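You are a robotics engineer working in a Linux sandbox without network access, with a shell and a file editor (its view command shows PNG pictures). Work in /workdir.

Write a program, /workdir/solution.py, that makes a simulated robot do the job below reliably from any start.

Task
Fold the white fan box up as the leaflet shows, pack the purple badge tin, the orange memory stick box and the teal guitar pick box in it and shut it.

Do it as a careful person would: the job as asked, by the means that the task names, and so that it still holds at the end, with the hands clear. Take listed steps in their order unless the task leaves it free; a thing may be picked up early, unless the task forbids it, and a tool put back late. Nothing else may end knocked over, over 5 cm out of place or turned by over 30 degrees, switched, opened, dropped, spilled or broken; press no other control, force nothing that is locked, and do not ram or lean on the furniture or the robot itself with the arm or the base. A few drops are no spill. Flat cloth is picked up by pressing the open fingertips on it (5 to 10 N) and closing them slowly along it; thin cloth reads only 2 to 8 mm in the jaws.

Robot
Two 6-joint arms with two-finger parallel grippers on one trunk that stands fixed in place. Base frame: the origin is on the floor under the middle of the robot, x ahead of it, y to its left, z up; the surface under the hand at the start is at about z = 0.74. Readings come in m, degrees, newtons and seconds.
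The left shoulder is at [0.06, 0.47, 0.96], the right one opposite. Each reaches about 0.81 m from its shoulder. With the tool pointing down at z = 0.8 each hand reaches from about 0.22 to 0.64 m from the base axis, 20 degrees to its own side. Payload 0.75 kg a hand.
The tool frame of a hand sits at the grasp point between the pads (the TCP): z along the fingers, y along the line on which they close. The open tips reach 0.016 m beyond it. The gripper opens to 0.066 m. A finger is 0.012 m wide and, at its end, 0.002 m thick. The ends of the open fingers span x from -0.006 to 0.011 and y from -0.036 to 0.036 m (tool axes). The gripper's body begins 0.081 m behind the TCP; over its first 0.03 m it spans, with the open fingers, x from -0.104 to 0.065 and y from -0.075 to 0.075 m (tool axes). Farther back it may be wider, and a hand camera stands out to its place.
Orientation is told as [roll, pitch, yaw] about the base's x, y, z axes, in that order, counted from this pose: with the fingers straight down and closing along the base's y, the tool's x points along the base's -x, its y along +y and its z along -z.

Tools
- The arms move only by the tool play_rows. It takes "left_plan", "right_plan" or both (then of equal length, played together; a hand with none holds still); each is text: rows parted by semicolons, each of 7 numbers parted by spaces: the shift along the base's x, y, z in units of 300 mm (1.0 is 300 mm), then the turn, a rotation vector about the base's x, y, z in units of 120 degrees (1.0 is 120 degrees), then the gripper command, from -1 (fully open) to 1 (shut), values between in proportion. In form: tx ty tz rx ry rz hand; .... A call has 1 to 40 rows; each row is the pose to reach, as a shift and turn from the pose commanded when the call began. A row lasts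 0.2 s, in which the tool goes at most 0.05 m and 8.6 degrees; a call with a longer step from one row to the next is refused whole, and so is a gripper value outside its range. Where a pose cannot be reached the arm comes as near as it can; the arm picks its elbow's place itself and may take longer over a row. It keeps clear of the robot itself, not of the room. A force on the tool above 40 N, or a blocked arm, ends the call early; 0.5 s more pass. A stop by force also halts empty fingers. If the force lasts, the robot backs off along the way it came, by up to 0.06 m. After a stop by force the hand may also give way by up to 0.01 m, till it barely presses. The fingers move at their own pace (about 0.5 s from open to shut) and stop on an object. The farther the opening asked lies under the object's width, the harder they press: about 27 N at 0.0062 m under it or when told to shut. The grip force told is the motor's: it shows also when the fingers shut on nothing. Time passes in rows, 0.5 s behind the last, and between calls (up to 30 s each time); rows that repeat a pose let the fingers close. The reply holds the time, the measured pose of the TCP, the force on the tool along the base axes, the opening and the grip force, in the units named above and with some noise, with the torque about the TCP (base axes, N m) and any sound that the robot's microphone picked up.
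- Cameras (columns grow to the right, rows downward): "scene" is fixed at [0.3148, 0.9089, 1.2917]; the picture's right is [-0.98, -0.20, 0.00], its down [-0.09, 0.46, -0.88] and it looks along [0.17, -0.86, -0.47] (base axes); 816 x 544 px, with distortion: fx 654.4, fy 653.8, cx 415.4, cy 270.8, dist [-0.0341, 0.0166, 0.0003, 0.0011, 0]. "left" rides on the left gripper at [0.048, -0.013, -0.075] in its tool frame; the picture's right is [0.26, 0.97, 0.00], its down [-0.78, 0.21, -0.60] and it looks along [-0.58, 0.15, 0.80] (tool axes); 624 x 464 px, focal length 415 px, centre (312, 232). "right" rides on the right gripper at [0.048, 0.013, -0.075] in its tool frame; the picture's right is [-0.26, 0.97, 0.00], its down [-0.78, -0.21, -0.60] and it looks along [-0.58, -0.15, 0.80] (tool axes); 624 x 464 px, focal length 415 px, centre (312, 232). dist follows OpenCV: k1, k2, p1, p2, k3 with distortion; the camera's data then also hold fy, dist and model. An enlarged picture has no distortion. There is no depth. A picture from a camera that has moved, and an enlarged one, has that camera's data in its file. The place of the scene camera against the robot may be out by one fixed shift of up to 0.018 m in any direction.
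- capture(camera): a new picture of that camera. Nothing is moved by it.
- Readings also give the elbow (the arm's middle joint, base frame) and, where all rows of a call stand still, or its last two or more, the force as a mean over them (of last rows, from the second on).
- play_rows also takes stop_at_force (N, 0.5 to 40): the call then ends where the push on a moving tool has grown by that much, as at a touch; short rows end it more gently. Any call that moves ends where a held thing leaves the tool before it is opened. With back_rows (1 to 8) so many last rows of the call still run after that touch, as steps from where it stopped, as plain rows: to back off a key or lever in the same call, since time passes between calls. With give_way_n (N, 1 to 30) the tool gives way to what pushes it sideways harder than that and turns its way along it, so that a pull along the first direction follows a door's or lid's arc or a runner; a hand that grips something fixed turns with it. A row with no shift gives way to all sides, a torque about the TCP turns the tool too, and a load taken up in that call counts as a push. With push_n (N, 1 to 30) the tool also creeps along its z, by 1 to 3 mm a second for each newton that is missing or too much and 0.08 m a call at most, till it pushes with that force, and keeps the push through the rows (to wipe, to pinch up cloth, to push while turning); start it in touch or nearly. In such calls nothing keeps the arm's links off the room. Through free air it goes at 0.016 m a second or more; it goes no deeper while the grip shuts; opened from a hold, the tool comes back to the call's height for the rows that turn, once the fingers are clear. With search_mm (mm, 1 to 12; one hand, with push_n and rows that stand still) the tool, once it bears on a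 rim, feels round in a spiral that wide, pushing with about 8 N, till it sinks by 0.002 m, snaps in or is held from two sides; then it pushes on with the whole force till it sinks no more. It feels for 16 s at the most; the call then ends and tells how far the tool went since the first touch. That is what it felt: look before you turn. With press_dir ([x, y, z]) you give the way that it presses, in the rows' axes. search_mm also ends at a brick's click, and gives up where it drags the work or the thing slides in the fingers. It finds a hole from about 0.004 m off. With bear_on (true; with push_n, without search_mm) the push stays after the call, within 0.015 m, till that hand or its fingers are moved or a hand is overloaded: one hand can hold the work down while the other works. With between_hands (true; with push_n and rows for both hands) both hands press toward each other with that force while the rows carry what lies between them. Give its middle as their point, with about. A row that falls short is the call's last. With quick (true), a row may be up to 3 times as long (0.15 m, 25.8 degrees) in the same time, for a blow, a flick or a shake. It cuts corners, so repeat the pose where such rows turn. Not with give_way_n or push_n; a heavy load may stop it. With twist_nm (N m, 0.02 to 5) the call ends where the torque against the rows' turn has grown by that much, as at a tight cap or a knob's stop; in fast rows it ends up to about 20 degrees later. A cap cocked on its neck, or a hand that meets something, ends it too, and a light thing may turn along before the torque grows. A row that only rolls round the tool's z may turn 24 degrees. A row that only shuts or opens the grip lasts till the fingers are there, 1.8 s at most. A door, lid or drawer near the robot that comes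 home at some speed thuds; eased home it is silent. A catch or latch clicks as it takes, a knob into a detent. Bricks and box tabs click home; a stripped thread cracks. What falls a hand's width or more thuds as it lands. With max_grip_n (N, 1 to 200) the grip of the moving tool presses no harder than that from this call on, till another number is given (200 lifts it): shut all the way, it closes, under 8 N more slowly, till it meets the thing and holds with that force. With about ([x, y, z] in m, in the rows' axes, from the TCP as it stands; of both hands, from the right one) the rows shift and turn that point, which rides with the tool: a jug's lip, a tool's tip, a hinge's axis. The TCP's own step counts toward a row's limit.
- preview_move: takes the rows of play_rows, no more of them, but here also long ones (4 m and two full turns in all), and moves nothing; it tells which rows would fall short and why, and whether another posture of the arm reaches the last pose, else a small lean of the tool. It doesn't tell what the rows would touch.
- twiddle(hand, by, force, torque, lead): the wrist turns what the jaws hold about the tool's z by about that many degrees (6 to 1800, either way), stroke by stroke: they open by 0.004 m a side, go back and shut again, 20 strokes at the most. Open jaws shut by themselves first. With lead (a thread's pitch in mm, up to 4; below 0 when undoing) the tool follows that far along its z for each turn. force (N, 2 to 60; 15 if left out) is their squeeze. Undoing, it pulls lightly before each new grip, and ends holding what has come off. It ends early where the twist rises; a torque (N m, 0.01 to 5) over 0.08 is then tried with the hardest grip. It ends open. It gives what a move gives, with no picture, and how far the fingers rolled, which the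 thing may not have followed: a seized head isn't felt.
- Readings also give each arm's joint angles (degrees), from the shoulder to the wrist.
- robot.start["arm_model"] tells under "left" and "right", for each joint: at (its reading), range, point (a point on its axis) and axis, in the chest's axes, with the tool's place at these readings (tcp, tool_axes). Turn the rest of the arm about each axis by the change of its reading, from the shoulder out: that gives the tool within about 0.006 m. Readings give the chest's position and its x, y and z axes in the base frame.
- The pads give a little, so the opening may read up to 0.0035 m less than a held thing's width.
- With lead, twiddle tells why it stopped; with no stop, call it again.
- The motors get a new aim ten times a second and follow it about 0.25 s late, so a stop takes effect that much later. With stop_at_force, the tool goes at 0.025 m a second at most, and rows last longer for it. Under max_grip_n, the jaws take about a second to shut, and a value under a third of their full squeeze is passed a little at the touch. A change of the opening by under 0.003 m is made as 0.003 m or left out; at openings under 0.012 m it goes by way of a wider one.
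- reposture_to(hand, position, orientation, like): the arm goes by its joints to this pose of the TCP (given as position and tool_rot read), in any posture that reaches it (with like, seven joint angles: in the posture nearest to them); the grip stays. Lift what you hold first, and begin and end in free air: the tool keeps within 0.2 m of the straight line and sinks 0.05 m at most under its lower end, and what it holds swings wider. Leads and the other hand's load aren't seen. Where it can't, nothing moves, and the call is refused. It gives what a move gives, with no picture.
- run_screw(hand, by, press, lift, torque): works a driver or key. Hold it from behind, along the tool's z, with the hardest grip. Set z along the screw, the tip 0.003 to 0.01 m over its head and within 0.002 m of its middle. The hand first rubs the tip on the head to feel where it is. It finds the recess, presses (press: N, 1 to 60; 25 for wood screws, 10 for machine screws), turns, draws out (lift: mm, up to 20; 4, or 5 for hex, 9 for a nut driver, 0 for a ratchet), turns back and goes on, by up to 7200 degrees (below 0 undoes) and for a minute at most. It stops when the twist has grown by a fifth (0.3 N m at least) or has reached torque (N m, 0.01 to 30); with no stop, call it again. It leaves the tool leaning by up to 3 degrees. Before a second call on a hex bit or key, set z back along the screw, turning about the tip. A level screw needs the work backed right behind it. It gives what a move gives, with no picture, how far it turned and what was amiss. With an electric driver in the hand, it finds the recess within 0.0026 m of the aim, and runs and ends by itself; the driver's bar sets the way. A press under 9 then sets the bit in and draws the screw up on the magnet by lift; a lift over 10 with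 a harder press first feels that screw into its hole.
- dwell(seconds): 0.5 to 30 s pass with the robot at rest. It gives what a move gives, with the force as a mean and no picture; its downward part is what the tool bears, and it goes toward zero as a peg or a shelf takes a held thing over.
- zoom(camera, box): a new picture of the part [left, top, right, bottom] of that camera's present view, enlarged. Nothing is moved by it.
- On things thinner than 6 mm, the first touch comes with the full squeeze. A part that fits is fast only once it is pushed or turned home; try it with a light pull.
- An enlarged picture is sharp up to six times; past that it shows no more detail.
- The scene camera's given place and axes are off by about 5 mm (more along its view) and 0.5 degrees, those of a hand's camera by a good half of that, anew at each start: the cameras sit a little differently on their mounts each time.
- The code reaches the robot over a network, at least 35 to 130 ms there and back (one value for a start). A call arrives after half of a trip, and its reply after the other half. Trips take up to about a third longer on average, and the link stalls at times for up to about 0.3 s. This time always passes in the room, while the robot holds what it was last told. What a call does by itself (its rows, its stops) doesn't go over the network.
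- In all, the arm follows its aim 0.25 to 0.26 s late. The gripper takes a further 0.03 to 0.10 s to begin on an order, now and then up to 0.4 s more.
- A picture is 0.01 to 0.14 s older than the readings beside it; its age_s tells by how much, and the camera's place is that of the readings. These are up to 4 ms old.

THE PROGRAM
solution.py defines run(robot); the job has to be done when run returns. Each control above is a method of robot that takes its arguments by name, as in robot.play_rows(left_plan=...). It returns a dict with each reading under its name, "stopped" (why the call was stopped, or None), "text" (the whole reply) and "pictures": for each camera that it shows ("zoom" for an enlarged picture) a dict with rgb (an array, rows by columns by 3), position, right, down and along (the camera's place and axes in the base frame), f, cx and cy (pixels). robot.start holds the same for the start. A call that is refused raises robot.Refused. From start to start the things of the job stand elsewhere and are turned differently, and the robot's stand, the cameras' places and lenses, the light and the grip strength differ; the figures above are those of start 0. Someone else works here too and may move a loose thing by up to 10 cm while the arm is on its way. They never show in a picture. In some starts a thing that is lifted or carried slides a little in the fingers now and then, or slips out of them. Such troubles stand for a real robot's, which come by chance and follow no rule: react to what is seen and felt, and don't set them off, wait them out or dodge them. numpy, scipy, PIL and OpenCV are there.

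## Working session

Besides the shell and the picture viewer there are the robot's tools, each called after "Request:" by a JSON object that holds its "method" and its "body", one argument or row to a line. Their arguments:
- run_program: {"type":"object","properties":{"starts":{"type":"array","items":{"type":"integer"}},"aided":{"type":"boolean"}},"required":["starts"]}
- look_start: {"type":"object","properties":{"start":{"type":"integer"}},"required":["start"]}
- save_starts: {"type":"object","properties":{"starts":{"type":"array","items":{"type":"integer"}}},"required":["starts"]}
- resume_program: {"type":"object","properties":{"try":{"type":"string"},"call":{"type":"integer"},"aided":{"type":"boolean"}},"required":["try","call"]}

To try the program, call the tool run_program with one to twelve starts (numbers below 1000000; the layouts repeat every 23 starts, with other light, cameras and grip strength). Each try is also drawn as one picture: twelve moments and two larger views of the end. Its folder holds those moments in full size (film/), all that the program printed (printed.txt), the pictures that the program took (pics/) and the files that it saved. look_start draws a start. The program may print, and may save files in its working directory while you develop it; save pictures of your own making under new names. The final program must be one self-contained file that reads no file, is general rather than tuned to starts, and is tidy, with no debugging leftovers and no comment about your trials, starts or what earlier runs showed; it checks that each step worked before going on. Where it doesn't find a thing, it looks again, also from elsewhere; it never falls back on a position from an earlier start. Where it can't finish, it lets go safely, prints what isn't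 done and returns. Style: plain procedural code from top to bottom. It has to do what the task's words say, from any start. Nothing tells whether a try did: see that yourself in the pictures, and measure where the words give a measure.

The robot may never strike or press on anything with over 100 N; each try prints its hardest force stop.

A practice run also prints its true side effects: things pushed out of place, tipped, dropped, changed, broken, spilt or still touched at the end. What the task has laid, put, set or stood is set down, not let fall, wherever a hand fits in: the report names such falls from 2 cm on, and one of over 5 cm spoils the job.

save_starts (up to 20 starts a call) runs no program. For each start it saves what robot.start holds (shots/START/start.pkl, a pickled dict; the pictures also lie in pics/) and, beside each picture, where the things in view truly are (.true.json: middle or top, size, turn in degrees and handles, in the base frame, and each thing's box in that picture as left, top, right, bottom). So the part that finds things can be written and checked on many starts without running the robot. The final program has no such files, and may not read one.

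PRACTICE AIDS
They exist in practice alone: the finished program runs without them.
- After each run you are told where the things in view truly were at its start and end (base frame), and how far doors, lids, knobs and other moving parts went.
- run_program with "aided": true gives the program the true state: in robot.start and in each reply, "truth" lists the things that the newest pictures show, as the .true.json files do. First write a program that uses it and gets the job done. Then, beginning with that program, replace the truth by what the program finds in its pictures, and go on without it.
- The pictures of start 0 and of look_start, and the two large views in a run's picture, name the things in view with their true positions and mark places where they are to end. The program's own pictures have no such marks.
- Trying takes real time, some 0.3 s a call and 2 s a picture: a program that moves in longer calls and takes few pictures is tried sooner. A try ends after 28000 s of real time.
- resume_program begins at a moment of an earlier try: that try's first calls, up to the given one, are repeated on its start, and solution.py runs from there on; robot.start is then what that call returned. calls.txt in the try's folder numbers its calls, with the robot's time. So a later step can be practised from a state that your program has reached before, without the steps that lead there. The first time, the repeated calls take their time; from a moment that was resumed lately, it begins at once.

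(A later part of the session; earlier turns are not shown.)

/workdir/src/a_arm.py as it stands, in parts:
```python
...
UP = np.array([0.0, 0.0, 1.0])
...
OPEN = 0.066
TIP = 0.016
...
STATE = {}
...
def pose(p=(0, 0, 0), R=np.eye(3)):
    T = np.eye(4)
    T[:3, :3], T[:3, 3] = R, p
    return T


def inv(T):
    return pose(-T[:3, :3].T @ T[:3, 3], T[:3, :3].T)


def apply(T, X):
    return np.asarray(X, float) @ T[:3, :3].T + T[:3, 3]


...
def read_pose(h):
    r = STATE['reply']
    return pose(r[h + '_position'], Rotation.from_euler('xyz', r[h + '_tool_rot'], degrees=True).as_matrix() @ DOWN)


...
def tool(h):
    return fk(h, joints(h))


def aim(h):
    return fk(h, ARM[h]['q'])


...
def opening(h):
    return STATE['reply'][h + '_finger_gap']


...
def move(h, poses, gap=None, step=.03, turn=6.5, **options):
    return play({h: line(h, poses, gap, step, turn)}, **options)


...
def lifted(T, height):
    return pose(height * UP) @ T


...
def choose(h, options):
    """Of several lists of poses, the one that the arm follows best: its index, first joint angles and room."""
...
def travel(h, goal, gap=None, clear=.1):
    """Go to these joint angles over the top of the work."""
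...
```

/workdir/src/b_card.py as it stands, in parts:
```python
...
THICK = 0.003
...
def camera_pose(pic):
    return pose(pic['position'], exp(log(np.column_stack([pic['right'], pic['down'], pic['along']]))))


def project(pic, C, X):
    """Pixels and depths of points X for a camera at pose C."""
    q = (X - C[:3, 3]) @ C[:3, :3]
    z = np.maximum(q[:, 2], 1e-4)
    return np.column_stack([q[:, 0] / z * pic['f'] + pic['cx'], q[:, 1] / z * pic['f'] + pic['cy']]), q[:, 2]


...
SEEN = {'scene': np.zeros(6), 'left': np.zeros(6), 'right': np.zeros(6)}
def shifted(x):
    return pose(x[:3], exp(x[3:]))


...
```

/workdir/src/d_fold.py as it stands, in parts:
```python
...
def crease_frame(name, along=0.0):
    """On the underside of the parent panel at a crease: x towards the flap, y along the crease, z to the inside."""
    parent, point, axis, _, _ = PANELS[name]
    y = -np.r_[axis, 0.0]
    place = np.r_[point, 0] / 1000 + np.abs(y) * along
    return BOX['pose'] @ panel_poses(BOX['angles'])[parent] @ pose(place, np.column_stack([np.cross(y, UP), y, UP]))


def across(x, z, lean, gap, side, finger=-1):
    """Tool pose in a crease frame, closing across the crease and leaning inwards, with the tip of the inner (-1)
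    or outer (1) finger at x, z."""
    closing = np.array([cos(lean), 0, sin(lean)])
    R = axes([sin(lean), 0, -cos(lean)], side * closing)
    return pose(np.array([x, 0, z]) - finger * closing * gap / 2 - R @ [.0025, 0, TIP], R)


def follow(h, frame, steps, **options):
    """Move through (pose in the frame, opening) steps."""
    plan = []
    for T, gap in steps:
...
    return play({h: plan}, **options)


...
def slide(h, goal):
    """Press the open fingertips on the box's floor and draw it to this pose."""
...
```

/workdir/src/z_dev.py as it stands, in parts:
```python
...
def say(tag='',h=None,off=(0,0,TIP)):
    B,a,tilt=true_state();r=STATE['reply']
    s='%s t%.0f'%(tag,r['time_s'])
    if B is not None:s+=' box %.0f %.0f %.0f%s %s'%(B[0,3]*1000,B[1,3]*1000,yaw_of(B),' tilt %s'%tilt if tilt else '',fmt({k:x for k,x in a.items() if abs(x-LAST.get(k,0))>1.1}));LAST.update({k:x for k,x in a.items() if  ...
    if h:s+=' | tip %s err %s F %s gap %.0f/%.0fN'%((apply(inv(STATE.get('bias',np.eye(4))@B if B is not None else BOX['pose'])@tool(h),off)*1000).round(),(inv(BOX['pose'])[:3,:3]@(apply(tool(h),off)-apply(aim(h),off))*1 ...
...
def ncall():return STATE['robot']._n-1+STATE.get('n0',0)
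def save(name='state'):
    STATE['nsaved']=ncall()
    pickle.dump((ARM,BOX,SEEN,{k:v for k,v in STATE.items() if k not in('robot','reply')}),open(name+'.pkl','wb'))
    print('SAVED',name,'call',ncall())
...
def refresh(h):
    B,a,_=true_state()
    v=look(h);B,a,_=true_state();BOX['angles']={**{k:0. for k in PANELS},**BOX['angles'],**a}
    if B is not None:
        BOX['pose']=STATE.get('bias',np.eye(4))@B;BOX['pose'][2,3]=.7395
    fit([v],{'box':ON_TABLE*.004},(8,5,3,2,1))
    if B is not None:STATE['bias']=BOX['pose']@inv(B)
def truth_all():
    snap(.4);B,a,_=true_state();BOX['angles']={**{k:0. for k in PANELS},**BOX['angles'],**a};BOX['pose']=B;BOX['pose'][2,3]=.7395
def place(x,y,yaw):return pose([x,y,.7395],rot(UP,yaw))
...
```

```bash
cd /workdir && cat src/d_fold.py src/z_dev.py dev/e9.py dev/build.py
```

```text
# ---------------------------------------------------------------- folding

def crease_frame(name, along=0.0):
    """On the underside of the parent panel at a crease: x towards the flap, y along the crease, z to the inside."""
    parent, point, axis, _, _ = PANELS[name]
    y = -np.r_[axis, 0.0]
    place = np.r_[point, 0] / 1000 + np.abs(y) * along
    return BOX['pose'] @ panel_poses(BOX['angles'])[parent] @ pose(place, np.column_stack([np.cross(y, UP), y, UP]))


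def across(x, z, lean, gap, side, finger=-1):
    """Tool pose in a crease frame, closing across the crease and leaning inwards, with the tip of the inner (-1)
    or outer (1) finger at x, z."""
    closing = np.array([cos(lean), 0, sin(lean)])
    R = axes([sin(lean), 0, -cos(lean)], side * closing)
    return pose(np.array([x, 0, z]) - finger * closing * gap / 2 - R @ [.0025, 0, TIP], R)


def follow(h, frame, steps, **options):
    """Move through (pose in the frame, opening) steps."""
    plan = []
    for T, gap in steps:
        plan += line(h, [frame @ T], gap, .012, 7.5, plan[-1][0] if plan else None)
    return play({h: plan}, **options)


def flap_gap(angle, length, anchor, lean):
    """Opening at which the outer finger touches a flap at this angle while the inner tip stands on its anchor."""
    turn = angle - lean
    to_hinge = np.array([anchor, -THICK / 2])
    if turn > 90:
        return (THICK / 2 + to_hinge @ [sin(angle), -cos(angle)]) / sin(turn)
    edge = to_hinge + length * np.array([cos(angle), sin(angle)]) + THICK / 2 * np.array([sin(angle), -cos(angle)])
    return edge @ [cos(lean), sin(lean)] - .09 * max(edge @ [-sin(lean), cos(lean)], 0)


def pinch_plan(start, goal, length, most):
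    """The anchor's distance from the crease and a list of (flap angle, lean, opening)."""
    anchor = min(OPEN - .008 - length * cos(start), length - .003)
    first = -2.6 if start < 8 else 0
    angles = np.linspace(start, goal, int((goal - start) / 8) + 2)
    leans = np.linspace(first, most, 100)
    steps, lean = [], first
    for a in angles:
        # The edge keeps its place on the pad while it is lifted by friction; later it slides on the leaning finger.
        up_pad = length * sin(a - leans) - anchor * sin(leans)
        held = length * sin(start - first) - anchor * sin(first)
        lean = max(lean, leans[np.abs(up_pad - held).argmin()] if a < 90 else 0, most * np.clip((a - 70) / 45, -1, 1))
        if lean >= most and a - lean < 47 and steps and steps[-1][1] >= most:
            break
        gap = flap_gap(a, length, anchor, lean)
        if a - lean > 90 and (anchor * cos(lean) < length * cos(180 - a + lean) + .002 or anchor * sin(lean) / sin(a - lean) < .016):
            break
        steps.append((a, lean, gap))
    return anchor, steps


def pinch(h, name, length, goal, along=0.0, most=38, press=16):
    """One fingertip holds the card down beside the crease, the other lifts the flap and bends it towards this angle."""
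    start = BOX['angles'][name]
    anchor, steps = pinch_plan(start, goal, length, most)
    first, (_, lean, last) = steps[0][1], steps[-1]
    frame = crease_frame(name, along)
    height = .02 + length * sin(start)
    i, q, room = choose(h, [[frame @ across(-anchor, z, a, g, side) for z, a, g in ((height, first, OPEN), (0, first, OPEN), (0, lean, last))]
                            for side in (1, -1)])
    side = (1, -1)[i]
    travel(h, q, OPEN)
    refresh(h)
    follow(h, crease_frame(name, along), [(across(-anchor, .01, first, OPEN, side), OPEN)])
    refresh(h)
    frame = crease_frame(name, along)
    tip = lambda: (0, -side * opening(h) / 2, TIP)  # DEV
    if start < 5:
        misses = []
        for lean, finger, level in ((-7, 1, 0), (2, -1, THICK)):
            follow(h, frame, [(across(-anchor + (finger > 0) * OPEN, level + z, lean, OPEN, side, finger), OPEN) for z in (.005, 0, -.004)])
            misses.append(apply(inv(frame) @ tool(h), [.0025, finger * side * OPEN / 2, TIP])[2] - level)
            move(h, [lifted(aim(h), .009)])
        frame = frame @ turn_about([-anchor, 0, 0], [0, -1, 0], np.degrees((misses[0] - misses[1]) / OPEN))

    push = -press * UP - 4 * frame[:3, 0]
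    follow(h, frame, [(across(-anchor, z, first, OPEN, side), OPEN) for z in (.008, .004, THICK)])
    follow(h, frame, [(across(-anchor, THICK, first, OPEN, side), OPEN)] * 3
           + [(across(-anchor, THICK, first, steps[0][2], side), steps[0][2] - .007)] * 5, max_grip_n=16 if start < 50 else 30, push=push)
    way = [(across(-anchor, THICK, lean, gap, side), gap - (.008 if a < 100 else .004)) for a, lean, gap in steps]
    follow(h, frame, way + way[-1:], push=push)
    say('pinch %.0f>%.0f rm%.0f an%.0f' % (start, steps[-1][0], room, anchor * 1000), h, tip())  # DEV
    here = inv(frame) @ tool(h)
    lean, x = np.degrees(np.arcsin(here[0, 2])), apply(here, [0, -side * opening(h) / 2, TIP])[0]
    _, eased, gap = next(s for s in steps if s[0] > .6 * (steps[-1][0] - 12) - 8 or s is steps[-1])
    eased, gap = min(eased, lean), max(gap + .002, opening(h))
    way = [(lean + (eased - lean) * t, opening(h) + (gap - opening(h)) * t) for t in np.linspace(0, 1, 8)]
    follow(h, frame, [(across(x, THICK, a, g, side), g) for a, g in way], push=-8 * UP)
    wide = min(opening(h) + .008, OPEN)
    move(h, [aim(h)] * 2 + [aim(h) @ pose([0, 0, -.012]), aim(h) @ pose([0, 0, -.06])], wide)


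def slide(h, goal):
    """Press the open fingertips on the box's floor and draw it to this pose."""
    start = BOX['pose']

    def at(t, spin, z=THICK):
        return between(start, goal, t) @ pose([0, 0, z + TIP], rot(UP, spin) @ DOWN)
    spins = range(0, 360, 90)
    i, q, room = choose(h, [[at(0, s, .06), at(0, s), at(.5, s), at(1, s)] for s in spins])
    travel(h, q, OPEN)
    move(h, [at(0, spins[i], .01), at(0, spins[i])], step=.015)
    move(h, [at(t, spins[i]) for t in (0, 0, 0, .5, 1)], step=.015, turn=5, push=-8 * UP + 3 * unit(goal[:3, 3] - start[:3, 3]))
    say('slid', h)  # DEV
    move(h, [at(1, spins[i])] * 2 + [at(1, spins[i], .07)])
    BOX['pose'] = goal


def carry(h, goal):
    """Take the box by a side wall and slide it to this pose."""
    start = BOX['pose']
    grips = [pose([s * .0865, 0, .018 + TIP], rot(UP, spin) @ DOWN) for s in (-1, 1) for spin in (90, -90)]
    i, q, room = choose(h, [[lifted(start @ G, .05)] + [between(start, goal, t) @ G for t in np.linspace(0, 1, 5)] for G in grips])
    travel(h, q, .04)
    refresh(h)
    start, G = BOX['pose'], grips[i]
    out = pose([np.sign(G[0, 3]) * .006, 0, 0])
    move(h, [start @ out @ G], step=.015)
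    move(h, [start @ G] * 3, 0, max_grip_n=25)
    say('gripped room %.0f' % room, h)  # DEV
    move(h, [between(start, goal, t) @ G for t in np.linspace(0, 1, 5)[1:]], step=.015, turn=5)
    move(h, [goal @ out @ G] * 2, .035)
    move(h, [lifted(aim(h), .06)])
    BOX['pose'] = goal
    say('carried', h)  # DEV


def reaching(h, point, tilt, spin):
    """Tool pose with the fingertips at a point, tilted so that they point away from the shoulder."""
    out = point - apply(ARM[h]['chest'], ARM[h]['point'][1])
    R = rot(UP, np.degrees(np.arctan2(out[1], out[0]))) @ rot([0, 1, 0], -tilt) @ rot(UP, spin) @ DOWN
    return pose(point - R @ [.0025, 0, TIP], R)


def hold(h, u, v, tilt, spin=0, newtons=10):
    """Press the card on the table with the fingertips, and keep pressing."""
    T = reaching(h, apply(BOX['pose'], [u, v, THICK]), tilt, spin)
    _, q, room = choose(h, [[lifted(T, .04), T]])
    travel(h, q, .03)
    move(h, [lifted(T, .008), T], step=.01)
    move(h, [T] * 4, push=-newtons * UP)
    say('hold room %.0f' % room, h)  # DEV


def let_go(h):
    move(h, [aim(h)] * 2 + [lifted(aim(h), .05)])


def fold_ear(h, name, goal):
    """Take an ear between the fingers and turn it about its crease."""
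    parent, point, _, outline, _ = PANELS[name]
    right, back = np.sign(outline[0][0]), np.sign(point[1])

    def at(angle, side, up=0.0):
        ear = BOX['pose'] @ panel_poses({**BOX['angles'], parent: 84, name: angle})[name]
        R = axes([-right, 0, 0], [0, 0, side])
        return ear @ pose(np.array([right * (.114 + up), point[1] / 1000 + back * .036, THICK / 2]) - R @ [.0025, 0, TIP], R)
    start = BOX['angles'][name]
    angles = np.linspace(start, goal, int((goal - start) / 10) + 2)
    i, q, room = choose(h, [[at(start, side, .04)] + [at(a, side) for a in angles] for side in (1, -1)])
    side = (1, -1)[i]
    travel(h, q, .03, .06)
    refresh(h)
    move(h, [at(start, side)], step=.012)
    move(h, [at(start, side)] * 3, 0, max_grip_n=200)
    say('ear %s room %.0f' % (name, room), h)  # DEV
    move(h, [at(a, side) for a in angles] + [at(goal, side)], turn=8)
    say(' turned', h)  # DEV
    rest = .6 * (goal - 12)
    move(h, [at(a, side) for a in np.linspace(goal, rest, 6)], turn=8)
    move(h, [at(rest, side)] * 2 + [at(rest, side, .04)], .016)
import pickle,re
np.set_printoptions(precision=2,suppress=True,linewidth=200)
VIEWS=[];LOG=[];LAST={}
def save_log():pickle.dump((LOG,ARM),open('log.pkl','wb'))
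NAMES={'left side':'sideL','right side':'sideR','left front ear':'front_earL','right front ear':'front_earR','left back ear':'back_earL','right back ear':'back_earR','front wall':'front','wall top':'top','inner wall':'inner','back wall':'back','lid':'lid','left lid wing':'wingL','right lid wing':'wingR'}
SHORT={'sideL':'sL','sideR':'sR','front_earL':'feL','front_earR':'feR','back_earL':'beL','back_earR':'beR','front':'F','top':'T','inner':'I','back':'B','lid':'Lid','wingL':'wL','wingR':'wR','tuck':'tk'}
def true_state(tr=None):
    tr=tr or STATE['reply'].get('truth') or [];B=None;a={};tilt=0
    for t in tr:
        if t['name']=='white fan box':B=pose(t['centre'][:2]+[t['centre'][2]-.0015],rot(UP,t['yaw']));tilt=t['tilt']
        elif 'now' in t and t['name'].startswith('white fan box'):a[NAMES.get(t['name'][14:],'tuck')]=t['now']
    return B,a,tilt
def fmt(a):return ' '.join('%s=%.0f'%(SHORT[k],a[k]) for k in SHORT if k in a)
def yaw_of(B):return np.degrees(np.arctan2(B[1,0],B[0,0]))
def say(tag='',h=None,off=(0,0,TIP)):
    B,a,tilt=true_state();r=STATE['reply']
    s='%s t%.0f'%(tag,r['time_s'])
    if B is not None:s+=' box %.0f %.0f %.0f%s %s'%(B[0,3]*1000,B[1,3]*1000,yaw_of(B),' tilt %s'%tilt if tilt else '',fmt({k:x for k,x in a.items() if abs(x-LAST.get(k,0))>1.1}));LAST.update({k:x for k,x in a.items() if abs(x-LAST.get(k,0))>1.1})
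    if h:s+=' | tip %s err %s F %s gap %.0f/%.0fN'%((apply(inv(STATE.get('bias',np.eye(4))@B if B is not None else BOX['pose'])@tool(h),off)*1000).round(),(inv(BOX['pose'])[:3,:3]@(apply(tool(h),off)-apply(aim(h),off))*1000).round(),(BOX['pose'][:3,:3].T@force(h)).round(0),opening(h)*1000,r[h+'_grip_force'])
    s=re.sub(r'\[ +','[',re.sub(r'\. *','  ',s) if 0 else re.sub(r' +',' ',re.sub(r'\.(?!\d)','',s)))
    print(s,*[l for l in r['text'].split('\n') if not l.startswith(('stopped','left_','right_','chest','time','left joints','right joints','stops so'))])
def ncall():return STATE['robot']._n-1+STATE.get('n0',0)
def save(name='state'):
    STATE['nsaved']=ncall()
    pickle.dump((ARM,BOX,SEEN,{k:v for k,v in STATE.items() if k not in('robot','reply')}),open(name+'.pkl','wb'))
    print('SAVED',name,'call',ncall())
def save_views():
    pickle.dump(([({k:v for k,v in w.items() if k!='channels'}|{'hidden':w['hidden'].astype('u1')},a,b,t) for w,a,b,t in VIEWS],ARM,SEEN,BOX),open('views.pkl','wb'))
def load(robot,blob):
    import base64,zlib
    a,b,s,st=pickle.loads(zlib.decompress(base64.b64decode(blob)))
    for h in HANDS:ARM[h].update(a[h])
    for h in HANDS:ARM[h].setdefault('push',np.zeros(3))
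    BOX.update(b);SEEN.update(s);STATE.update(st);STATE.update(robot=robot,reply=robot.start,n0=st.get('nsaved',38))
def overlay(view,name=None):
    C=inv(BOX['pose'])@view_pose(view);im=view['rgb'][...,::-1].copy();im[view['hidden']>0]//=2
    sm,n,kind=visible_edges(view,C,BOX['angles'],SAMPLES);px,_=project(view,C,model_points(sm,BOX['angles']))
    for p,k in zip(px,kind):cv2.circle(im,tuple((p*16).astype(int)),18,(0,0,255) if k else (255,255,0),-1,cv2.LINE_AA,4)
    if name:cv2.imwrite('o_%03d_%s.png'%(ncall(),name),im)
    return im
def snap(r=.2,v=0):return look_from_afar(apply(BOX['pose'],[0,v,.04]),r)
def refresh(h):
    B,a,_=true_state()
    v=look(h);B,a,_=true_state();BOX['angles']={**{k:0. for k in PANELS},**BOX['angles'],**a}
    if B is not None:
        BOX['pose']=STATE.get('bias',np.eye(4))@B;BOX['pose'][2,3]=.7395
    fit([v],{'box':ON_TABLE*.004},(8,5,3,2,1))
    if B is not None:STATE['bias']=BOX['pose']@inv(B)
def truth_all():
    snap(.4);B,a,_=true_state();BOX['angles']={**{k:0. for k in PANELS},**BOX['angles'],**a};BOX['pose']=B;BOX['pose'][2,3]=.7395
def place(x,y,yaw):return pose([x,y,.7395],rot(UP,yaw))
def run(robot):
    if BLOB:load(robot,BLOB)
    try:main(robot)
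    finally:save();save_views()

def body_gap(ql,qr,gl=.03,gr=.03):
    from scipy.spatial import cKDTree
    def cloud(h,q,g):
        out=[];rng=np.random.default_rng(0)
        for b in arm_bodies(h,q,g):
            i=rng.integers(0,len(b),(600,3));w=rng.dirichlet([.4]*3,600);out.append(np.vstack([b,(b[i]*w[...,None]).sum(1)]))
        return np.vstack(out)
    return cKDTree(cloud('left',ql,gl)).query(cloud('right',qr,gr))[0].min()
def main(robot):
    h='left';truth_all()
    slide(h,place(.41,.343,-110));truth_all()
    for n in ('sideL','sideR'):
      for i in range(5):
        if BOX['angles'][n]>68:break
        pinch(h,n,.045,140);truth_all()
    carry(h,place(.40,.39,170));truth_all()
    save('s1')
    hold('right',0,.26,35,90);truth_all()
    for n in ('front_earL','front_earR','back_earR','back_earL'):
        fold_ear(h,n,158);truth_all();say('now')
import sys,glob,base64,zlib
# build.py experiment.py [state.pkl]
s=''.join(open(f).read() for f in sorted(glob.glob('/workdir/src/*.py')))
if len(sys.argv)>2:s+='\nBLOB=%r\n'%base64.b64encode(zlib.compress(open(glob.glob(sys.argv[2])[0],'rb').read()))
else:s+='\nBLOB=None\n'
s+=open(sys.argv[1]).read()
compile(s,'solution.py','exec');open('/workdir/solution.py','w').write(s)
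```

```bash
cd /workdir && ls start0/pics runs runs/024_start19 && cat dev/e5.py dev/lib.py dev/mont.py && cat runs/024_start19/printed.txt
```

```text
runs:
002_start0
003_start2
004_start0
005_start13
006_start19
007_start13
007_start19
008_start13
008_start19
009_start19
010_start19
011_start19
012_start19
013_start19
014_start19
015_start19
016_start19
017_start19
018_start19
019_start19
020_start19
021_start19
022_start19
023_start19
024_start19

runs/024_start19:
calls.txt
film
film.png
pics
printed.txt
s1.pkl
solution.py
state.pkl
views.pkl

start0/pics:
000_left.json
000_left.png
000_right.json
000_right.png
000_scene.json
000_scene.png
def run(robot):
    set_up(robot);BOX['pose']=true_state()[0]
    STATE['scene']={k:(np.zeros(v.shape,'u1') if k=='rgb' else v) for k,v in robot.start['pictures']['scene'].items()}
    for h in HANDS:resync(h);say('resync',h)
    park={h:postures(h,pose([.3,s*.35,1.05],DOWN))[0] for h,s in (('left',1),('right',-1))}
    play({h:swing(h,park[h]) for h in HANDS})
    for h in HANDS:
        v=calibrate(h);overlay(v[-1],h);play({h:swing(h,park[h])})
    v=snap(.3,.05);print(fit([v],{'scene':[.012]*3+[.01]*3},(25,18,12,8,5,3,2,1.5,1))['share'],SEEN['scene']*1000);overlay(v,'scene')
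    say('cal');print(BOX['pose'][:3,3]*1000,yaw_of(BOX['pose']));save();save_views()
    h='left'
    for u,v in ((0,0),(-.05,.15)):
        R=BOX['pose'][:3,:3]@axes(-UP,[-1,0,0])
        P=lambda z:pose(apply(BOX['pose'],[u,v,z+TIP]),R)
        move(h,[P(.05)],0)
        for z in (.015,.008,.006,.005,.004,.003,.002,.001,0,.003,.005,.01):
            move(h,[P(z)],step=.01);say('z%.0f'%(z*1000),h)
            if z>.007:settle(h);say('  settled',h)
import glob,sys,json
exec(''.join(open(f).read() for f in sorted(glob.glob('/workdir/src/*.py'))))
def load_views(run):
    v,a,s,b=pickle.load(open(glob.glob('/workdir/runs/%s_*/views.pkl'%run)[0] if '/' not in run else run,'rb'))
    for h in HANDS:ARM[h].update(a[h])
    SEEN.update(s);BOX.update(b)
    for w in v:w[0]['hidden']=w[0]['hidden'].astype('f4')
    return v
import cv2,numpy as np,glob,sys,os
# usage: mont.py run pattern cols width [first:last:step]
run=sorted(glob.glob('/workdir/runs/%03d_*'%int(sys.argv[1])))[0]
fs=sorted(glob.glob(run+'/'+sys.argv[2]));cols=int(sys.argv[3]);w=int(sys.argv[4])
if len(sys.argv)>5:
    a=sys.argv[5]
    fs=fs[slice(*[int(x) if x else None for x in a.split(':')])] if ':' in a else [fs[int(i)] for i in a.split(',')]
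ims=[]
for f in fs:
    im=cv2.imread(f);im=(255*(im/255.)**.8).astype('u1');im=cv2.resize(im,(w,int(w*im.shape[0]/im.shape[1])),interpolation=cv2.INTER_AREA)
    cv2.putText(im,os.path.basename(f)[:-4],(4,14),0,.5,(0,255,255),1);ims.append(im)
h=max(i.shape[0] for i in ims);ims=[np.pad(i,((0,h-i.shape[0]),(0,0),(0,0))) for i in ims]
while len(ims)%cols:ims.append(ims[0]*0)
cv2.imwrite('/workdir/dev/v.png',np.vstack([np.hstack(ims[i:i+cols]) for i in range(0,len(ims),cols)]));print(len(fs))
slid t89 box 403 312 -100 | tip [-31 -0 3] err [0 -2 0] F [5 4 6] gap 66/0N
pinch 0>55 rm25 an13 t105 box 404 307 -100 sL=44 | tip [-83 1 5] err [-2 -0 -1] F [-8 -9 28] gap 46/9N
ENDED ['in row 9 (left hand): the held thing left the tool; the commanded p']
pinch 20>72 rm25 an16 t120 box 403 298 -100 sL=57 | tip [-88 2 5] err [0 0 0] F [3 2 4] gap 40/0N
pinch 29>124 rm25 an19 t136 box 405 293 -99 sL=127 | tip [-75 0 4] err [-3 -1 -1] F [-9 -7 31] gap 10/0N
pinch 65>140 rm25 an39 t151 box 406 292 -99 sL=144 feL=-14 beL=-14 | tip [-50 2 5] err [-3 -0 -0] F [-8 -6 30] gap 21/11N
ENDED ['in row 2 (left hand): the force on the tool passed its limit at 43 ']
pinch 0>55 rm23 an13 t170 box 410 258 -96 sL=74 beL=-4 | tip [78 -1 5] err [-3 -2 -3] F [1 -5 28] gap 42/0N
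pinch 0>54 rm23 an13 t188 box 412 261 -96 | tip [78 -2 5] err [-1 -2 -2] F [1 -5 29] gap 45/0N
pinch 0>55 rm23 an13 t206 box 413 265 -97 | tip [76 3 5] err [-3 -1 -2] F [1 -6 30] gap 45/0N
pinch 0>55 rm24 an13 t224 box 415 269 -98 sR=3 | tip [79 -0 5] err [-1 -3 -2] F [1 -4 27] gap 42/0N
pinch 3>57 rm24 an13 t243 box 417 276 -98 sR=46 | tip [83 -0 5] err [0 -2 -1] F [8 -2 23] gap 45/4N
gripped room 25 t253 box 417 276 -99 sL=90 sR=19 feL=-4 | tip [-86 0 17] err [2 1 -1] F [-0 -2 -2] gap 2/12N
carried t259 box 402 383 170 sL=75 | tip [-94 -2 74] err [2 -1 -4] F [-0 1 -5] gap 35/0N
SAVED s1 call 170
hold room 7 t268 box 405 391 170 | tip [-3 266 13] err [-2 -7 10] F [-2 -4 24] gap 28/0N
ear front_earL room 25 t273 box 404 391 171 sL=84 | tip [-92 -98 28] err [2 -0 -1] F [8 1 2] gap 2/33N
 turned t281 box 404 391 171 sL=82 feL=154 | tip [-76 -36 30] err [2 -3 -1] F [9 -2 5] gap 2/33N
now t285 box 404 391 171 sL=74 feL=82
ear front_earR room 15 t292 box 404 391 171 | tip [89 -104 28] err [0 0 -1] F [-3 -1 -5] gap 0/25N
 turned t299 box 404 391 171 | tip [75 -30 30] err [0 -0 -0] F [-5 -1 -3] gap 0/25N
now t303 box 404 391 171 
ear back_earR room 16 t310 box 404 391 171 | tip [90 103 27] err [1 -1 -1] F [1 -1 -5] gap 0/26N
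 turned t318 box 404 391 171 | tip [74 30 29] err [-1 -1 -1] F [-6 2 -3] gap 0/26N
now t322 box 404 391 171 
ear back_earL room 25 t329 box 404 391 171 sL=84 | tip [-92 99 25] err [-0 0 -3] F [-8 2 0] gap 2/33N
 turned t336 box 404 391 171 sL=82 beL=155 | tip [-75 33 28] err [2 -1 -3] F [8 -1 2] gap 2/33N
now t341 box 404 391 171 sL=75 beL=81
SAVED state call 206
```

View /workdir/start0/pics/000_scene.png

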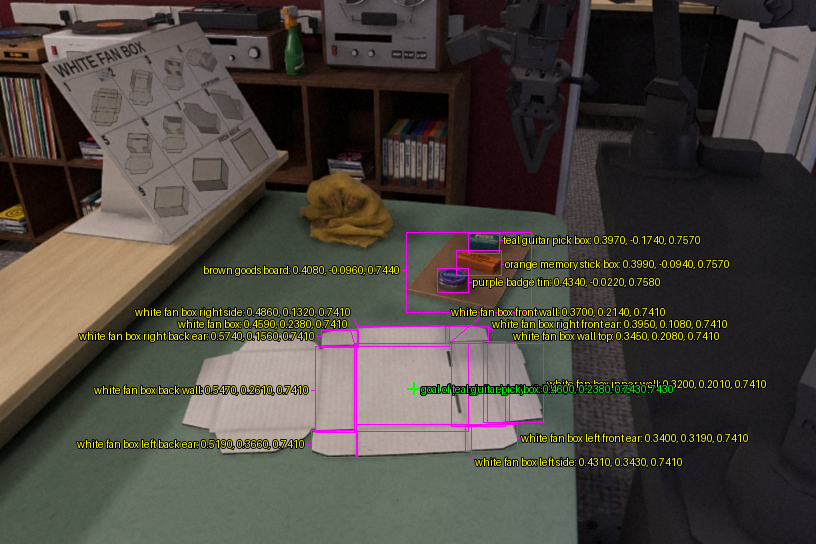

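```bash
cd /workdir && cat > dev/e11.py <<'EOF'
def first(h,name,length,along=0.0,most=38,press=16):
    anchor=OPEN-.006-length
    frame = crease_frame(name, along)
    i, q, room = choose(h, [[frame @ across(-anchor, z, a, g, side) for z, a, g in ((.02, -3, OPEN), (0, -3, OPEN), (0, 30, .04))] for side in (1, -1)])
    side = (1, -1)[i]
    travel(h, q, OPEN)
    refresh(h)
    follow(h, crease_frame(name, along), [(across(-anchor, .01, -3, OPEN, side), OPEN)])
    refresh(h)
    frame = crease_frame(name, along)
    tip = lambda: (0, -side * opening(h) / 2, TIP)
    def lean_now():return np.degrees(np.arcsin((inv(frame)@tool(h))[0,2]))
    push = -press * UP
    follow(h, frame, [(across(-anchor, z, -4, OPEN, side), OPEN) for z in (.008, .004, .004, .004)],push=push*.5,max_grip_n=16)
    say('%s down rm%.0f lean %.1f'%(name,room,lean_now()),h,tip())
    for lean,gap in ((-3.5,.058),(-2.5,.055),(-1.5,.052),(-.5,.049),(1,.046),(4,.043),(10,.043)):
        follow(h,frame,[(across(-anchor,THICK,lean,max(gap,.054),side),gap)]*2,push=push)
        say(' %.1f'%lean_now(),h,tip())
    move(h,[aim(h)]*2+[lifted(aim(h),.05)],OPEN)
def main(robot):
    h='left';truth_all()
    slide(h,place(.41,.36,-115));truth_all()
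    save('s1')
    for n in ('sideR','sideL'):
        first(h,n,.045);truth_all()
EOF
python3 dev/build.py dev/e11.py 'runs/009_*/state.pkl'
```

```text
(no output)
```

Request:
{"method": "resume_program", "body": {
  "try": "runs/009_start19",
  "call": 38,
  "aided": true
}}

```text
start 19: the program ran to its end; ended at 122 s after 34 calls; force stops 0; side effects: none; picture: runs/025_start19/film.png
truly, at the start (base frame, m): white fan box middle [0.355, 0.093, 0.741], turned -80.0 degrees; purple badge tin middle [0.318, -0.175, 0.758], turned -101.0 degrees; white fan box inside top [0.357, 0.094, 0.743], turned -80.0 degrees; orange memory stick box middle [0.382, -0.223, 0.757], turned -120.0 degrees; teal guitar pick box middle [0.46, -0.239, 0.757], turned -104.0 degrees; white fan box front wall middle [0.265, 0.078, 0.741], turned to -0.0 degrees (shut 90.0, open 0.0); white fan box left side middle [0.337, 0.201, 0.741], turned to 0.0 degrees (shut 90.0, open 0.0); white fan box back wall middle [0.446, 0.109, 0.741], turned to -0.0 degrees (shut 90.0, open 0.0); white fan box wall top middle [0.239, 0.074, 0.741], turned to -0.0 degrees (shut 90.0, open 0.0); white fan box left front ear middle [0.244, 0.185, 0.741], turned to -0.0 degrees (shut 90.0, open 0.0); white fan box right side middle [0.373, -0.014, 0.741], turned to 0.0 degrees (shut 90.0, open 0.0); white fan box inner wall middle [0.214, 0.069, 0.741], turned to -0.0 degrees (shut 90.0, open 0.0); white fan box left back ear middle [0.427, 0.216, 0.741], turned to 0.0 degrees (shut 90.0, open 0.0); brown goods board middle [0.386, -0.214, 0.744], turned -113.0 degrees; white fan box right front ear middle [0.28, -0.03, 0.741], turned to -0.0 degrees (shut 90.0,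 open 0.0); white fan box right back ear middle [0.463, 0.001, 0.741], turned to 0.0 degrees (shut 90.0, open 0.0)
truly, at the end (base frame, m): white fan box middle [0.403, 0.328, 0.742], turned -103.0 degrees; purple badge tin middle [0.318, -0.175, 0.758], turned -101.0 degrees; white fan box inside top [0.405, 0.327, 0.743], turned -103.0 degrees; orange memory stick box middle [0.382, -0.223, 0.757], turned -120.0 degrees; teal guitar pick box middle [0.46, -0.239, 0.757], turned -104.0 degrees; white fan box left side middle [0.427, 0.434, 0.742], turned to 0.1 degrees (shut 90.0, open 0.0); white fan box left back ear middle [0.516, 0.414, 0.742], turned to 0.1 degrees (shut 90.0, open 0.0); white fan box left front ear middle [0.335, 0.455, 0.742], turned to 0.1 degrees (shut 90.0, open 0.0); white fan box back wall middle [0.493, 0.308, 0.742], turned to 0.0 degrees (shut 90.0, open 0.0); white fan box front wall middle [0.314, 0.348, 0.742], turned to 0.0 degrees (shut 90.0, open 0.0); white fan box wall top middle [0.288, 0.354, 0.742], turned to -0.0 degrees (shut 90.0, open 0.0); white fan box inner wall middle [0.263, 0.359, 0.742], turned to -0.0 degrees (shut 90.0, open 0.0); white fan box left lid wing middle [0.601, 0.385, 0.742], turned to 0.1 degrees (shut 90.0, open 0.0); white fan box lid middle [0.577, 0.289, 0.742], turned to -0.0 degrees (shut 90.0, open 0.0); white fan box right side middle [0.379, 0.221, 0.742], turned to 0.1 degrees (shut 90.0, open 0.0); white fan box right back ear middle [0.468, 0.202, 0.742], turned to 0.1 degrees (shut 90.0, open 0.0)
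truly, parts that move: white fan box front wall turns from 90 (shut) to 0 (open) degrees: -0 at the start, -0 to 0.1 on the way, 0 at the end; white fan box left side turns from 90 (shut) to 0 (open) degrees: 0 at the start, 0 to 8 on the way, 0.1 at the end; white fan box back wall turns from 90 (shut) to 0 (open) degrees: -0 at the start, -0 to -0 on the way, 0 at the end; white fan box wall top turns from 90 (shut) to 0 (open) degrees: -0 at the start, -0 to -0 on the way, -0 at the end; white fan box left front ear turns from 90 (shut) to 0 (open) degrees: -0 at the start, -0 to 0.1 on the way, 0.1 at the end; white fan box right side turns from 90 (shut) to 0 (open) degrees: 0 at the start, 0 to 6.9 on the way, 0.1 at the end; white fan box inner wall turns from 90 (shut) to 0 (open) degrees: -0 at the start, -0 to -0 on the way, -0 at the end; white fan box left back ear turns from 90 (shut) to 0 (open) degrees: 0 at the start, 0 to 0.1 on the way, 0.1 at the end
slid t89 box 401 327 -102 | tip [-33 -0 3] err [1 -3 0] F [5 4 7] gap 66/0N
SAVED s1 call 44
sideR down rm25 lean -4.0 t96 box 402 327 -102 | tip [71 2 5] err [-1 -0 1] F [-2 -3 24] gap 65/0N
 -2.8 t98 box 401 327 -102 | tip [76 2 4] err [5 -1 0] F [6 7 11] gap 58/3N
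 -2.3 t99 box 401 327 -102 | tip [77 2 4] err [6 -1 0] F [6 6 14] gap 55/0N
 -1.3 t100 box 401 327 -102 sR=1 | tip [77 2 4] err [6 -1 0] F [6 5 14] gap 54/5N
 -0.5 t102 box 402 328 -102 | tip [79 1 4] err [6 -1 0] F [4 3 14] gap 51/9N
 1.1 t103 box 402 329 -102 sR=4 | tip [82 1 4] err [6 -2 -0] F [6 5 14] gap 49/8N
 3.9 t104 box 402 329 -102 sR=7 | tip [81 1 4] err [5 -2 -0] F [5 6 13] gap 49/16N
 9.8 t105 box 402 331 -103 sR=0 | tip [86 2 4] err [4 -3 -1] F [5 7 13] gap 42/0N
sideL down rm25 lean -4.0 t113 box 404 338 -103 | tip [-71 0 4] err [0 -2 -0] F [1 -7 22] gap 66/0N
 -3.2 t114 box 404 338 -103 | tip [-79 1 4] err [-7 -2 -0] F [-4 4 15] gap 58/1N
 -2.5 t115 box 404 338 -103 | tip [-79 0 4] err [-7 -2 -0] F [-3 -4 9] gap 55/0N
 -1.5 t116 box 404 337 -103 sL=1 | tip [-80 0 4] err [-7 -2 -0] F [-5 -1 14] gap 53/4N
 -0.3 t117 box 404 337 -103 sL=3 | tip [-80 0 4] err [-6 -2 -0] F [-4 4 15] gap 53/13N
 1.1 t118 box 404 337 -103 sL=4 | tip [-80 1 4] err [-7 -2 -0] F [-4 -3 15] gap 53/16N
 4.0 t119 box 404 337 -103 sL=8 | tip [-80 1 4] err [-6 -2 -0] F [-4 2 16] gap 52/16N
 9.8 t120 box 403 334 -103 sL=0 | tip [-83 -0 4] err [-2 -3 -1] F [-2 2 8] gap 43/0N
SAVED state call 72
```

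```bash
cd /workdir && cat > dev/e11.py <<'EOF'
def first(h,name,length,along=0.0,cap=9,press=16):
    anchor=OPEN-.005-length
    frame = crease_frame(name, along)
    i, q, room = choose(h, [[frame @ across(-anchor, z, a, g, side) for z, a, g in ((.02, -3, OPEN), (0, -3, OPEN), (0, 30, .04))] for side in (1, -1)])
    side = (1, -1)[i]
    travel(h, q, OPEN)
    refresh(h)
    follow(h, crease_frame(name, along), [(across(-anchor, .01, -3, OPEN, side), OPEN)])
    refresh(h)
    frame = crease_frame(name, along)
    tip = lambda: (0, -side * opening(h) / 2, TIP)
    def lean_now():return np.degrees(np.arcsin((inv(frame)@tool(h))[0,2]))
    push = -press * UP
    follow(h, frame, [(across(-anchor, z, -3, OPEN, side), OPEN) for z in (.008, .004, .003, .003)],push=push*.5,max_grip_n=cap)
    say('%s down rm%.0f lean %.1f'%(name,room,lean_now()),h,tip())
    for lean,gap in ((-2.5,.050),(-1,.046),(3,.043),(7,.043),(11,.043),(15,.043),(22,.04)):
        follow(h,frame,[(across(-anchor,THICK,lean,.058,side),gap)]*2,push=push)
        say(' %.1f'%lean_now(),h,tip())
    move(h,[aim(h)]*2+[lifted(aim(h),.05)],OPEN)
def main(robot):
    h='left';truth_all()
    for n,cap in (('sideR',8),('sideL',11)):
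        first(h,n,.045,cap=cap);truth_all()
EOF
python3 dev/build.py dev/e11.py 'runs/025_*/s1.pkl'
```

```text
(no output)
```

Request:
{"method": "resume_program", "body": {
  "try": "runs/025_start19",
  "call": 44,
  "aided": true
}}

```text
start 19: the program ran to its end; ended at 123 s after 29 calls; force stops 0; side effects: none; picture: runs/026_start19/film.png
truly, at the start (base frame, m): white fan box middle [0.355, 0.093, 0.741], turned -80.0 degrees; purple badge tin middle [0.318, -0.175, 0.758], turned -101.0 degrees; white fan box inside top [0.357, 0.094, 0.743], turned -80.0 degrees; orange memory stick box middle [0.382, -0.223, 0.757], turned -120.0 degrees; teal guitar pick box middle [0.46, -0.239, 0.757], turned -104.0 degrees; white fan box front wall middle [0.265, 0.078, 0.741], turned to -0.0 degrees (shut 90.0, open 0.0); white fan box left side middle [0.337, 0.201, 0.741], turned to 0.0 degrees (shut 90.0, open 0.0); white fan box back wall middle [0.446, 0.109, 0.741], turned to -0.0 degrees (shut 90.0, open 0.0); white fan box wall top middle [0.239, 0.074, 0.741], turned to -0.0 degrees (shut 90.0, open 0.0); white fan box left front ear middle [0.244, 0.185, 0.741], turned to -0.0 degrees (shut 90.0, open 0.0); white fan box right side middle [0.373, -0.014, 0.741], turned to 0.0 degrees (shut 90.0, open 0.0); white fan box inner wall middle [0.214, 0.069, 0.741], turned to -0.0 degrees (shut 90.0, open 0.0); white fan box left back ear middle [0.427, 0.216, 0.741], turned to 0.0 degrees (shut 90.0, open 0.0); brown goods board middle [0.386, -0.214, 0.744], turned -113.0 degrees; white fan box right front ear middle [0.28, -0.03, 0.741], turned to -0.0 degrees (shut 90.0, open 0.0); white fan box right back ear middle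 [0.463, 0.001, 0.741], turned to 0.0 degrees (shut 90.0, open 0.0)
truly, at the end (base frame, m): white fan box middle [0.401, 0.328, 0.742], turned -102.0 degrees; purple badge tin middle [0.318, -0.175, 0.758], turned -101.0 degrees; white fan box inside top [0.402, 0.328, 0.743], turned -102.0 degrees; orange memory stick box middle [0.382, -0.223, 0.757], turned -120.0 degrees; teal guitar pick box middle [0.46, -0.239, 0.757], turned -104.0 degrees; white fan box left side middle [0.423, 0.435, 0.742], turned to 0.2 degrees (shut 90.0, open 0.0); white fan box left back ear middle [0.512, 0.416, 0.742], turned to 0.0 degrees (shut 90.0, open 0.0); white fan box left front ear middle [0.331, 0.454, 0.742], turned to 0.0 degrees (shut 90.0, open 0.0); white fan box back wall middle [0.491, 0.31, 0.742], turned to -0.0 degrees (shut 90.0, open 0.0); white fan box front wall middle [0.311, 0.347, 0.742], turned to 0.1 degrees (shut 90.0, open 0.0); white fan box wall top middle [0.286, 0.352, 0.742], turned to 0.0 degrees (shut 90.0, open 0.0); white fan box inner wall middle [0.261, 0.358, 0.742], turned to 0.0 degrees (shut 90.0, open 0.0); white fan box left lid wing middle [0.598, 0.388, 0.742], turned to 0.1 degrees (shut 90.0, open 0.0); white fan box lid middle [0.575, 0.292, 0.742], turned to -0.0 degrees (shut 90.0, open 0.0); white fan box right side middle [0.378, 0.222, 0.745], turned to 8.6 degrees (shut 90.0, open 0.0); white fan box right back ear middle [0.468, 0.203, 0.745], turned to 0.1 degrees (shut 90.0, open 0.0)
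truly, parts that move: white fan box front wall turns from 90 (shut) to 0 (open) degrees: -0 at the start, -0 to 0.1 on the way, 0.1 at the end; white fan box left side turns from 90 (shut) to 0 (open) degrees: 0 at the start, 0 to 12.9 on the way, 0.2 at the end; white fan box back wall turns from 90 (shut) to 0 (open) degrees: -0 at the start, -0 to -0 on the way, -0 at the end; white fan box wall top turns from 90 (shut) to 0 (open) degrees: -0 at the start, -0 to -0 on the way, 0 at the end; white fan box left front ear turns from 90 (shut) to 0 (open) degrees: -0 at the start, -0 to -0 on the way, 0 at the end; white fan box right side turns from 90 (shut) to 0 (open) degrees: 0 at the start, 0 to 21.7 on the way, 8.6 at the end; white fan box inner wall turns from 90 (shut) to 0 (open) degrees: -0 at the start, -0 to -0 on the way, 0 at the end; white fan box left back ear turns from 90 (shut) to 0 (open) degrees: 0 at the start, 0 to 0 on the way, 0 at the end
sideR down rm25 lean -3.2 t96 box 402 327 -102 | tip [69 0 4] err [-2 -2 1] F [-4 -5 21] gap 65/0N
 -2.4 t97 box 402 327 -102 | tip [75 1 4] err [3 -2 0] F [4 5 13] gap 56/10N
 -0.9 t98 box 402 327 -102 sR=2 | tip [75 1 4] err [3 -2 -0] F [4 4 15] gap 56/9N
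 2.8 t100 box 402 327 -102 sR=7 | tip [75 0 4] err [3 -2 0] F [4 4 16] gap 56/8N
 6.7 t100 box 402 327 -102 sR=12 | tip [75 0 4] err [3 -2 0] F [3 5 15] gap 56/7N
 10.8 t102 box 402 327 -102 sR=17 | tip [75 0 4] err [3 -2 -0] F [3 4 17] gap 55/6N
 14.7 t103 box 402 327 -102 sR=22 | tip [75 0 4] err [3 -2 -0] F [2 1 16] gap 55/5N
 21.8 t104 box 401 327 -102 sR=9 | tip [75 1 4] err [-3 -3 -3] F [-2 3 25] gap 40/0N
sideL down rm25 lean -3.0 t112 box 402 329 -102 | tip [-71 2 3] err [-1 -0 -0] F [0 -4 19] gap 66/0N
 -2.4 t113 box 402 330 -102 | tip [-74 3 4] err [-4 -0 -0] F [-3 5 12] gap 58/9N
 -0.8 t114 box 402 330 -102 sL=2 | tip [-74 2 4] err [-4 -0 -0] F [-3 5 11] gap 58/9N
 2.9 t115 box 402 330 -102 sL=7 | tip [-74 2 4] err [-4 -0 -0] F [-4 2 12] gap 58/10N
 7.1 t117 box 402 330 -102 sL=13 | tip [-74 3 4] err [-4 -0 -0] F [-3 3 14] gap 57/9N
 10.8 t118 box 401 330 -102 sL=0 | tip [-76 2 4] err [1 -2 -1] F [0 4 8] gap 43/0N
 14.9 t120 box 401 330 -102 | tip [-76 2 4] err [1 -1 -2] F [-0 -6 23] gap 42/0N
 21.8 t121 box 401 330 -102 | tip [-77 2 4] err [2 -1 -3] F [-2 -6 20] gap 40/0N
SAVED state call 73
```

```bash
cd /workdir && python3 - <<'EOF'
s=open('dev/e11.py').read()
s=s.replace("""        say(' %.1f'%lean_now(),h,tip())
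""","""        say(' %.1f'%lean_now(),h,tip())
        pic=STATE['reply']['pictures'].get(h) or STATE['robot'].capture(camera=h)['pictures'][h]
        (c,),_=project(pic,camera_pose(pic)@shifted(SEEN[h]),apply(pose(read_pose(h)[:3,3],read_pose(h)[:3,:3]),[[0,side*opening(h)/2,TIP]]))
        b=[int(x) for x in (c[0]-60,c[1]-55,c[0]+60,c[1]+35)]
        z=STATE['robot'].zoom(camera=h,box=b)['pictures']['zoom'];cv2.imwrite('z_%03d.png'%ncall(),z['rgb'][...,::-1])
""")
s=s.replace("((-2.5,.050),(-1,.046),(3,.043),(7,.043),(11,.043),(15,.043),(22,.04))","((-2.5,.050),(0,.046),(4,.043),(7,.043),(9,.043),(11,.043),(13,.043),(15,.043))")
s=s.replace("(('sideR',8),('sideL',11))","(('sideL',11),)")
open('dev/e11.py','w').write(s)
EOF
python3 dev/build.py dev/e11.py 'runs/025_*/s1.pkl'
```

```text
(no output)
```

Request:
{"method": "resume_program", "body": {
  "try": "runs/025_start19",
  "call": 44,
  "aided": true
}}

```text
start 19: the program ran to its end; ended at 110 s after 32 calls; force stops 0; side effects: none; picture: runs/027_start19/film.png
truly, at the start (base frame, m): white fan box middle [0.355, 0.093, 0.741], turned -80.0 degrees; purple badge tin middle [0.318, -0.175, 0.758], turned -101.0 degrees; white fan box inside top [0.357, 0.094, 0.743], turned -80.0 degrees; orange memory stick box middle [0.382, -0.223, 0.757], turned -120.0 degrees; teal guitar pick box middle [0.46, -0.239, 0.757], turned -104.0 degrees; white fan box front wall middle [0.265, 0.078, 0.741], turned to -0.0 degrees (shut 90.0, open 0.0); white fan box left side middle [0.337, 0.201, 0.741], turned to 0.0 degrees (shut 90.0, open 0.0); white fan box back wall middle [0.446, 0.109, 0.741], turned to -0.0 degrees (shut 90.0, open 0.0); white fan box wall top middle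 [0.239, 0.074, 0.741], turned to -0.0 degrees (shut 90.0, open 0.0); white fan box left front ear middle [0.244, 0.185, 0.741], turned to -0.0 degrees (shut 90.0, open 0.0); white fan box right side middle [0.373, -0.014, 0.741], turned to 0.0 degrees (shut 90.0, open 0.0); white fan box inner wall middle [0.214, 0.069, 0.741], turned to -0.0 degrees (shut 90.0, open 0.0); white fan box left back ear middle [0.427, 0.216, 0.741], turned to 0.0 degrees (shut 90.0, open 0.0); brown goods board middle [0.386, -0.214, 0.744], turned -113.0 degrees; white fan box right front ear middle [0.28, -0.03, 0.741], turned to -0.0 degrees (shut 90.0, open 0.0); white fan box right back ear middle [0.463, 0.001, 0.741], turned to 0.0 degrees (shut 90.0, open 0.0)
truly, at the end (base frame, m): white fan box middle [0.402, 0.327, 0.742], turned -102.0 degrees; purple badge tin middle [0.318, -0.175, 0.758], turned -101.0 degrees; white fan box inside top [0.404, 0.326, 0.743], turned -102.0 degrees; orange memory stick box middle [0.382, -0.223, 0.757], turned -120.0 degrees; teal guitar pick box middle [0.46, -0.239, 0.757], turned -104.0 degrees; white fan box left side middle [0.425, 0.433, 0.744], turned to 6.1 degrees (shut 90.0, open 0.0); white fan box left back ear middle [0.514, 0.414, 0.744], turned to 0.0 degrees (shut 90.0, open 0.0); white fan box left front ear middle [0.333, 0.453, 0.744], turned to 0.0 degrees (shut 90.0, open 0.0); white fan box front wall middle [0.313, 0.346, 0.742], turned to 0.0 degrees (shut 90.0, open 0.0); white fan box back wall middle [0.492, 0.307, 0.742], turned to -0.0 degrees (shut 90.0, open 0.0); white fan box wall top middle [0.287, 0.351, 0.742], turned to 0.0 degrees (shut 90.0, open 0.0); white fan box inner wall middle [0.262, 0.356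, 0.742], turned to 0.0 degrees (shut 90.0, open 0.0); white fan box left lid wing middle [0.6, 0.386, 0.742], turned to 0.1 degrees (shut 90.0, open 0.0); white fan box lid middle [0.577, 0.289, 0.742], turned to -0.0 degrees (shut 90.0, open 0.0); white fan box right side middle [0.38, 0.22, 0.742], turned to 0.0 degrees (shut 90.0, open 0.0); white fan box right back ear middle [0.469, 0.201, 0.742], turned to 0.1 degrees (shut 90.0, open 0.0)
truly, parts that move: white fan box front wall turns from 90 (shut) to 0 (open) degrees: -0 at the start, -0 to -0 on the way, 0 at the end; white fan box left side turns from 90 (shut) to 0 (open) degrees: 0 at the start, 0 to 23.2 on the way, 6.1 at the end; white fan box back wall turns from 90 (shut) to 0 (open) degrees: -0 at the start, -0 to -0 on the way, -0 at the end; white fan box wall top turns from 90 (shut) to 0 (open) degrees: -0 at the start, -0 to -0 on the way, 0 at the end; white fan box left front ear turns from 90 (shut) to 0 (open) degrees: -0 at the start, -0 to -0 on the way, 0 at the end; white fan box right side turns from 90 (shut) to 0 (open) degrees: 0 at the start, 0 to 0 on the way, 0 at the end; white fan box inner wall turns from 90 (shut) to 0 (open) degrees: -0 at the start, -0 to -0 on the way, 0 at the end; white fan box left back ear turns from 90 (shut) to 0 (open) degrees: 0 at the start, 0 to 0 on the way, 0 at the end
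sideL down rm25 lean -3.0 t96 box 402 327 -102 | tip [-70 1 3] err [0 -2 -0] F [-1 -2 18] gap 66/0N
 -2.4 t97 box 402 328 -102 | tip [-73 1 4] err [-4 -1 -0] F [-3 0 13] gap 58/9N
 -0.0 t98 box 402 328 -102 sL=4 | tip [-73 1 4] err [-4 -1 -0] F [-3 4 15] gap 58/9N
 4.1 t100 box 402 328 -102 sL=9 | tip [-73 1 4] err [-3 -1 -0] F [-3 2 13] gap 58/9N
 6.8 t102 box 402 328 -102 sL=12 | tip [-73 1 4] err [-4 -1 -0] F [-3 -2 14] gap 58/9N
 8.8 t103 box 402 328 -102 sL=15 | tip [-73 2 4] err [-3 -1 -0] F [-2 -6 23] gap 58/9N
 10.8 t105 box 402 328 -102 sL=18 | tip [-73 2 4] err [-3 -1 -0] F [-3 -3 22] gap 57/10N
 13.0 t106 box 402 328 -102 sL=21 | tip [-73 2 4] err [-3 -1 -0] F [-2 -7 26] gap 57/9N
 15.0 t108 box 402 328 -102 sL=23 | tip [-73 2 4] err [-3 -1 -0] F [-3 -7 27] gap 57/9N
SAVED state call 76
```

```bash
cd /workdir && python3 dev/mont.py 27 'z_*' 4 400
```

```text
8
```

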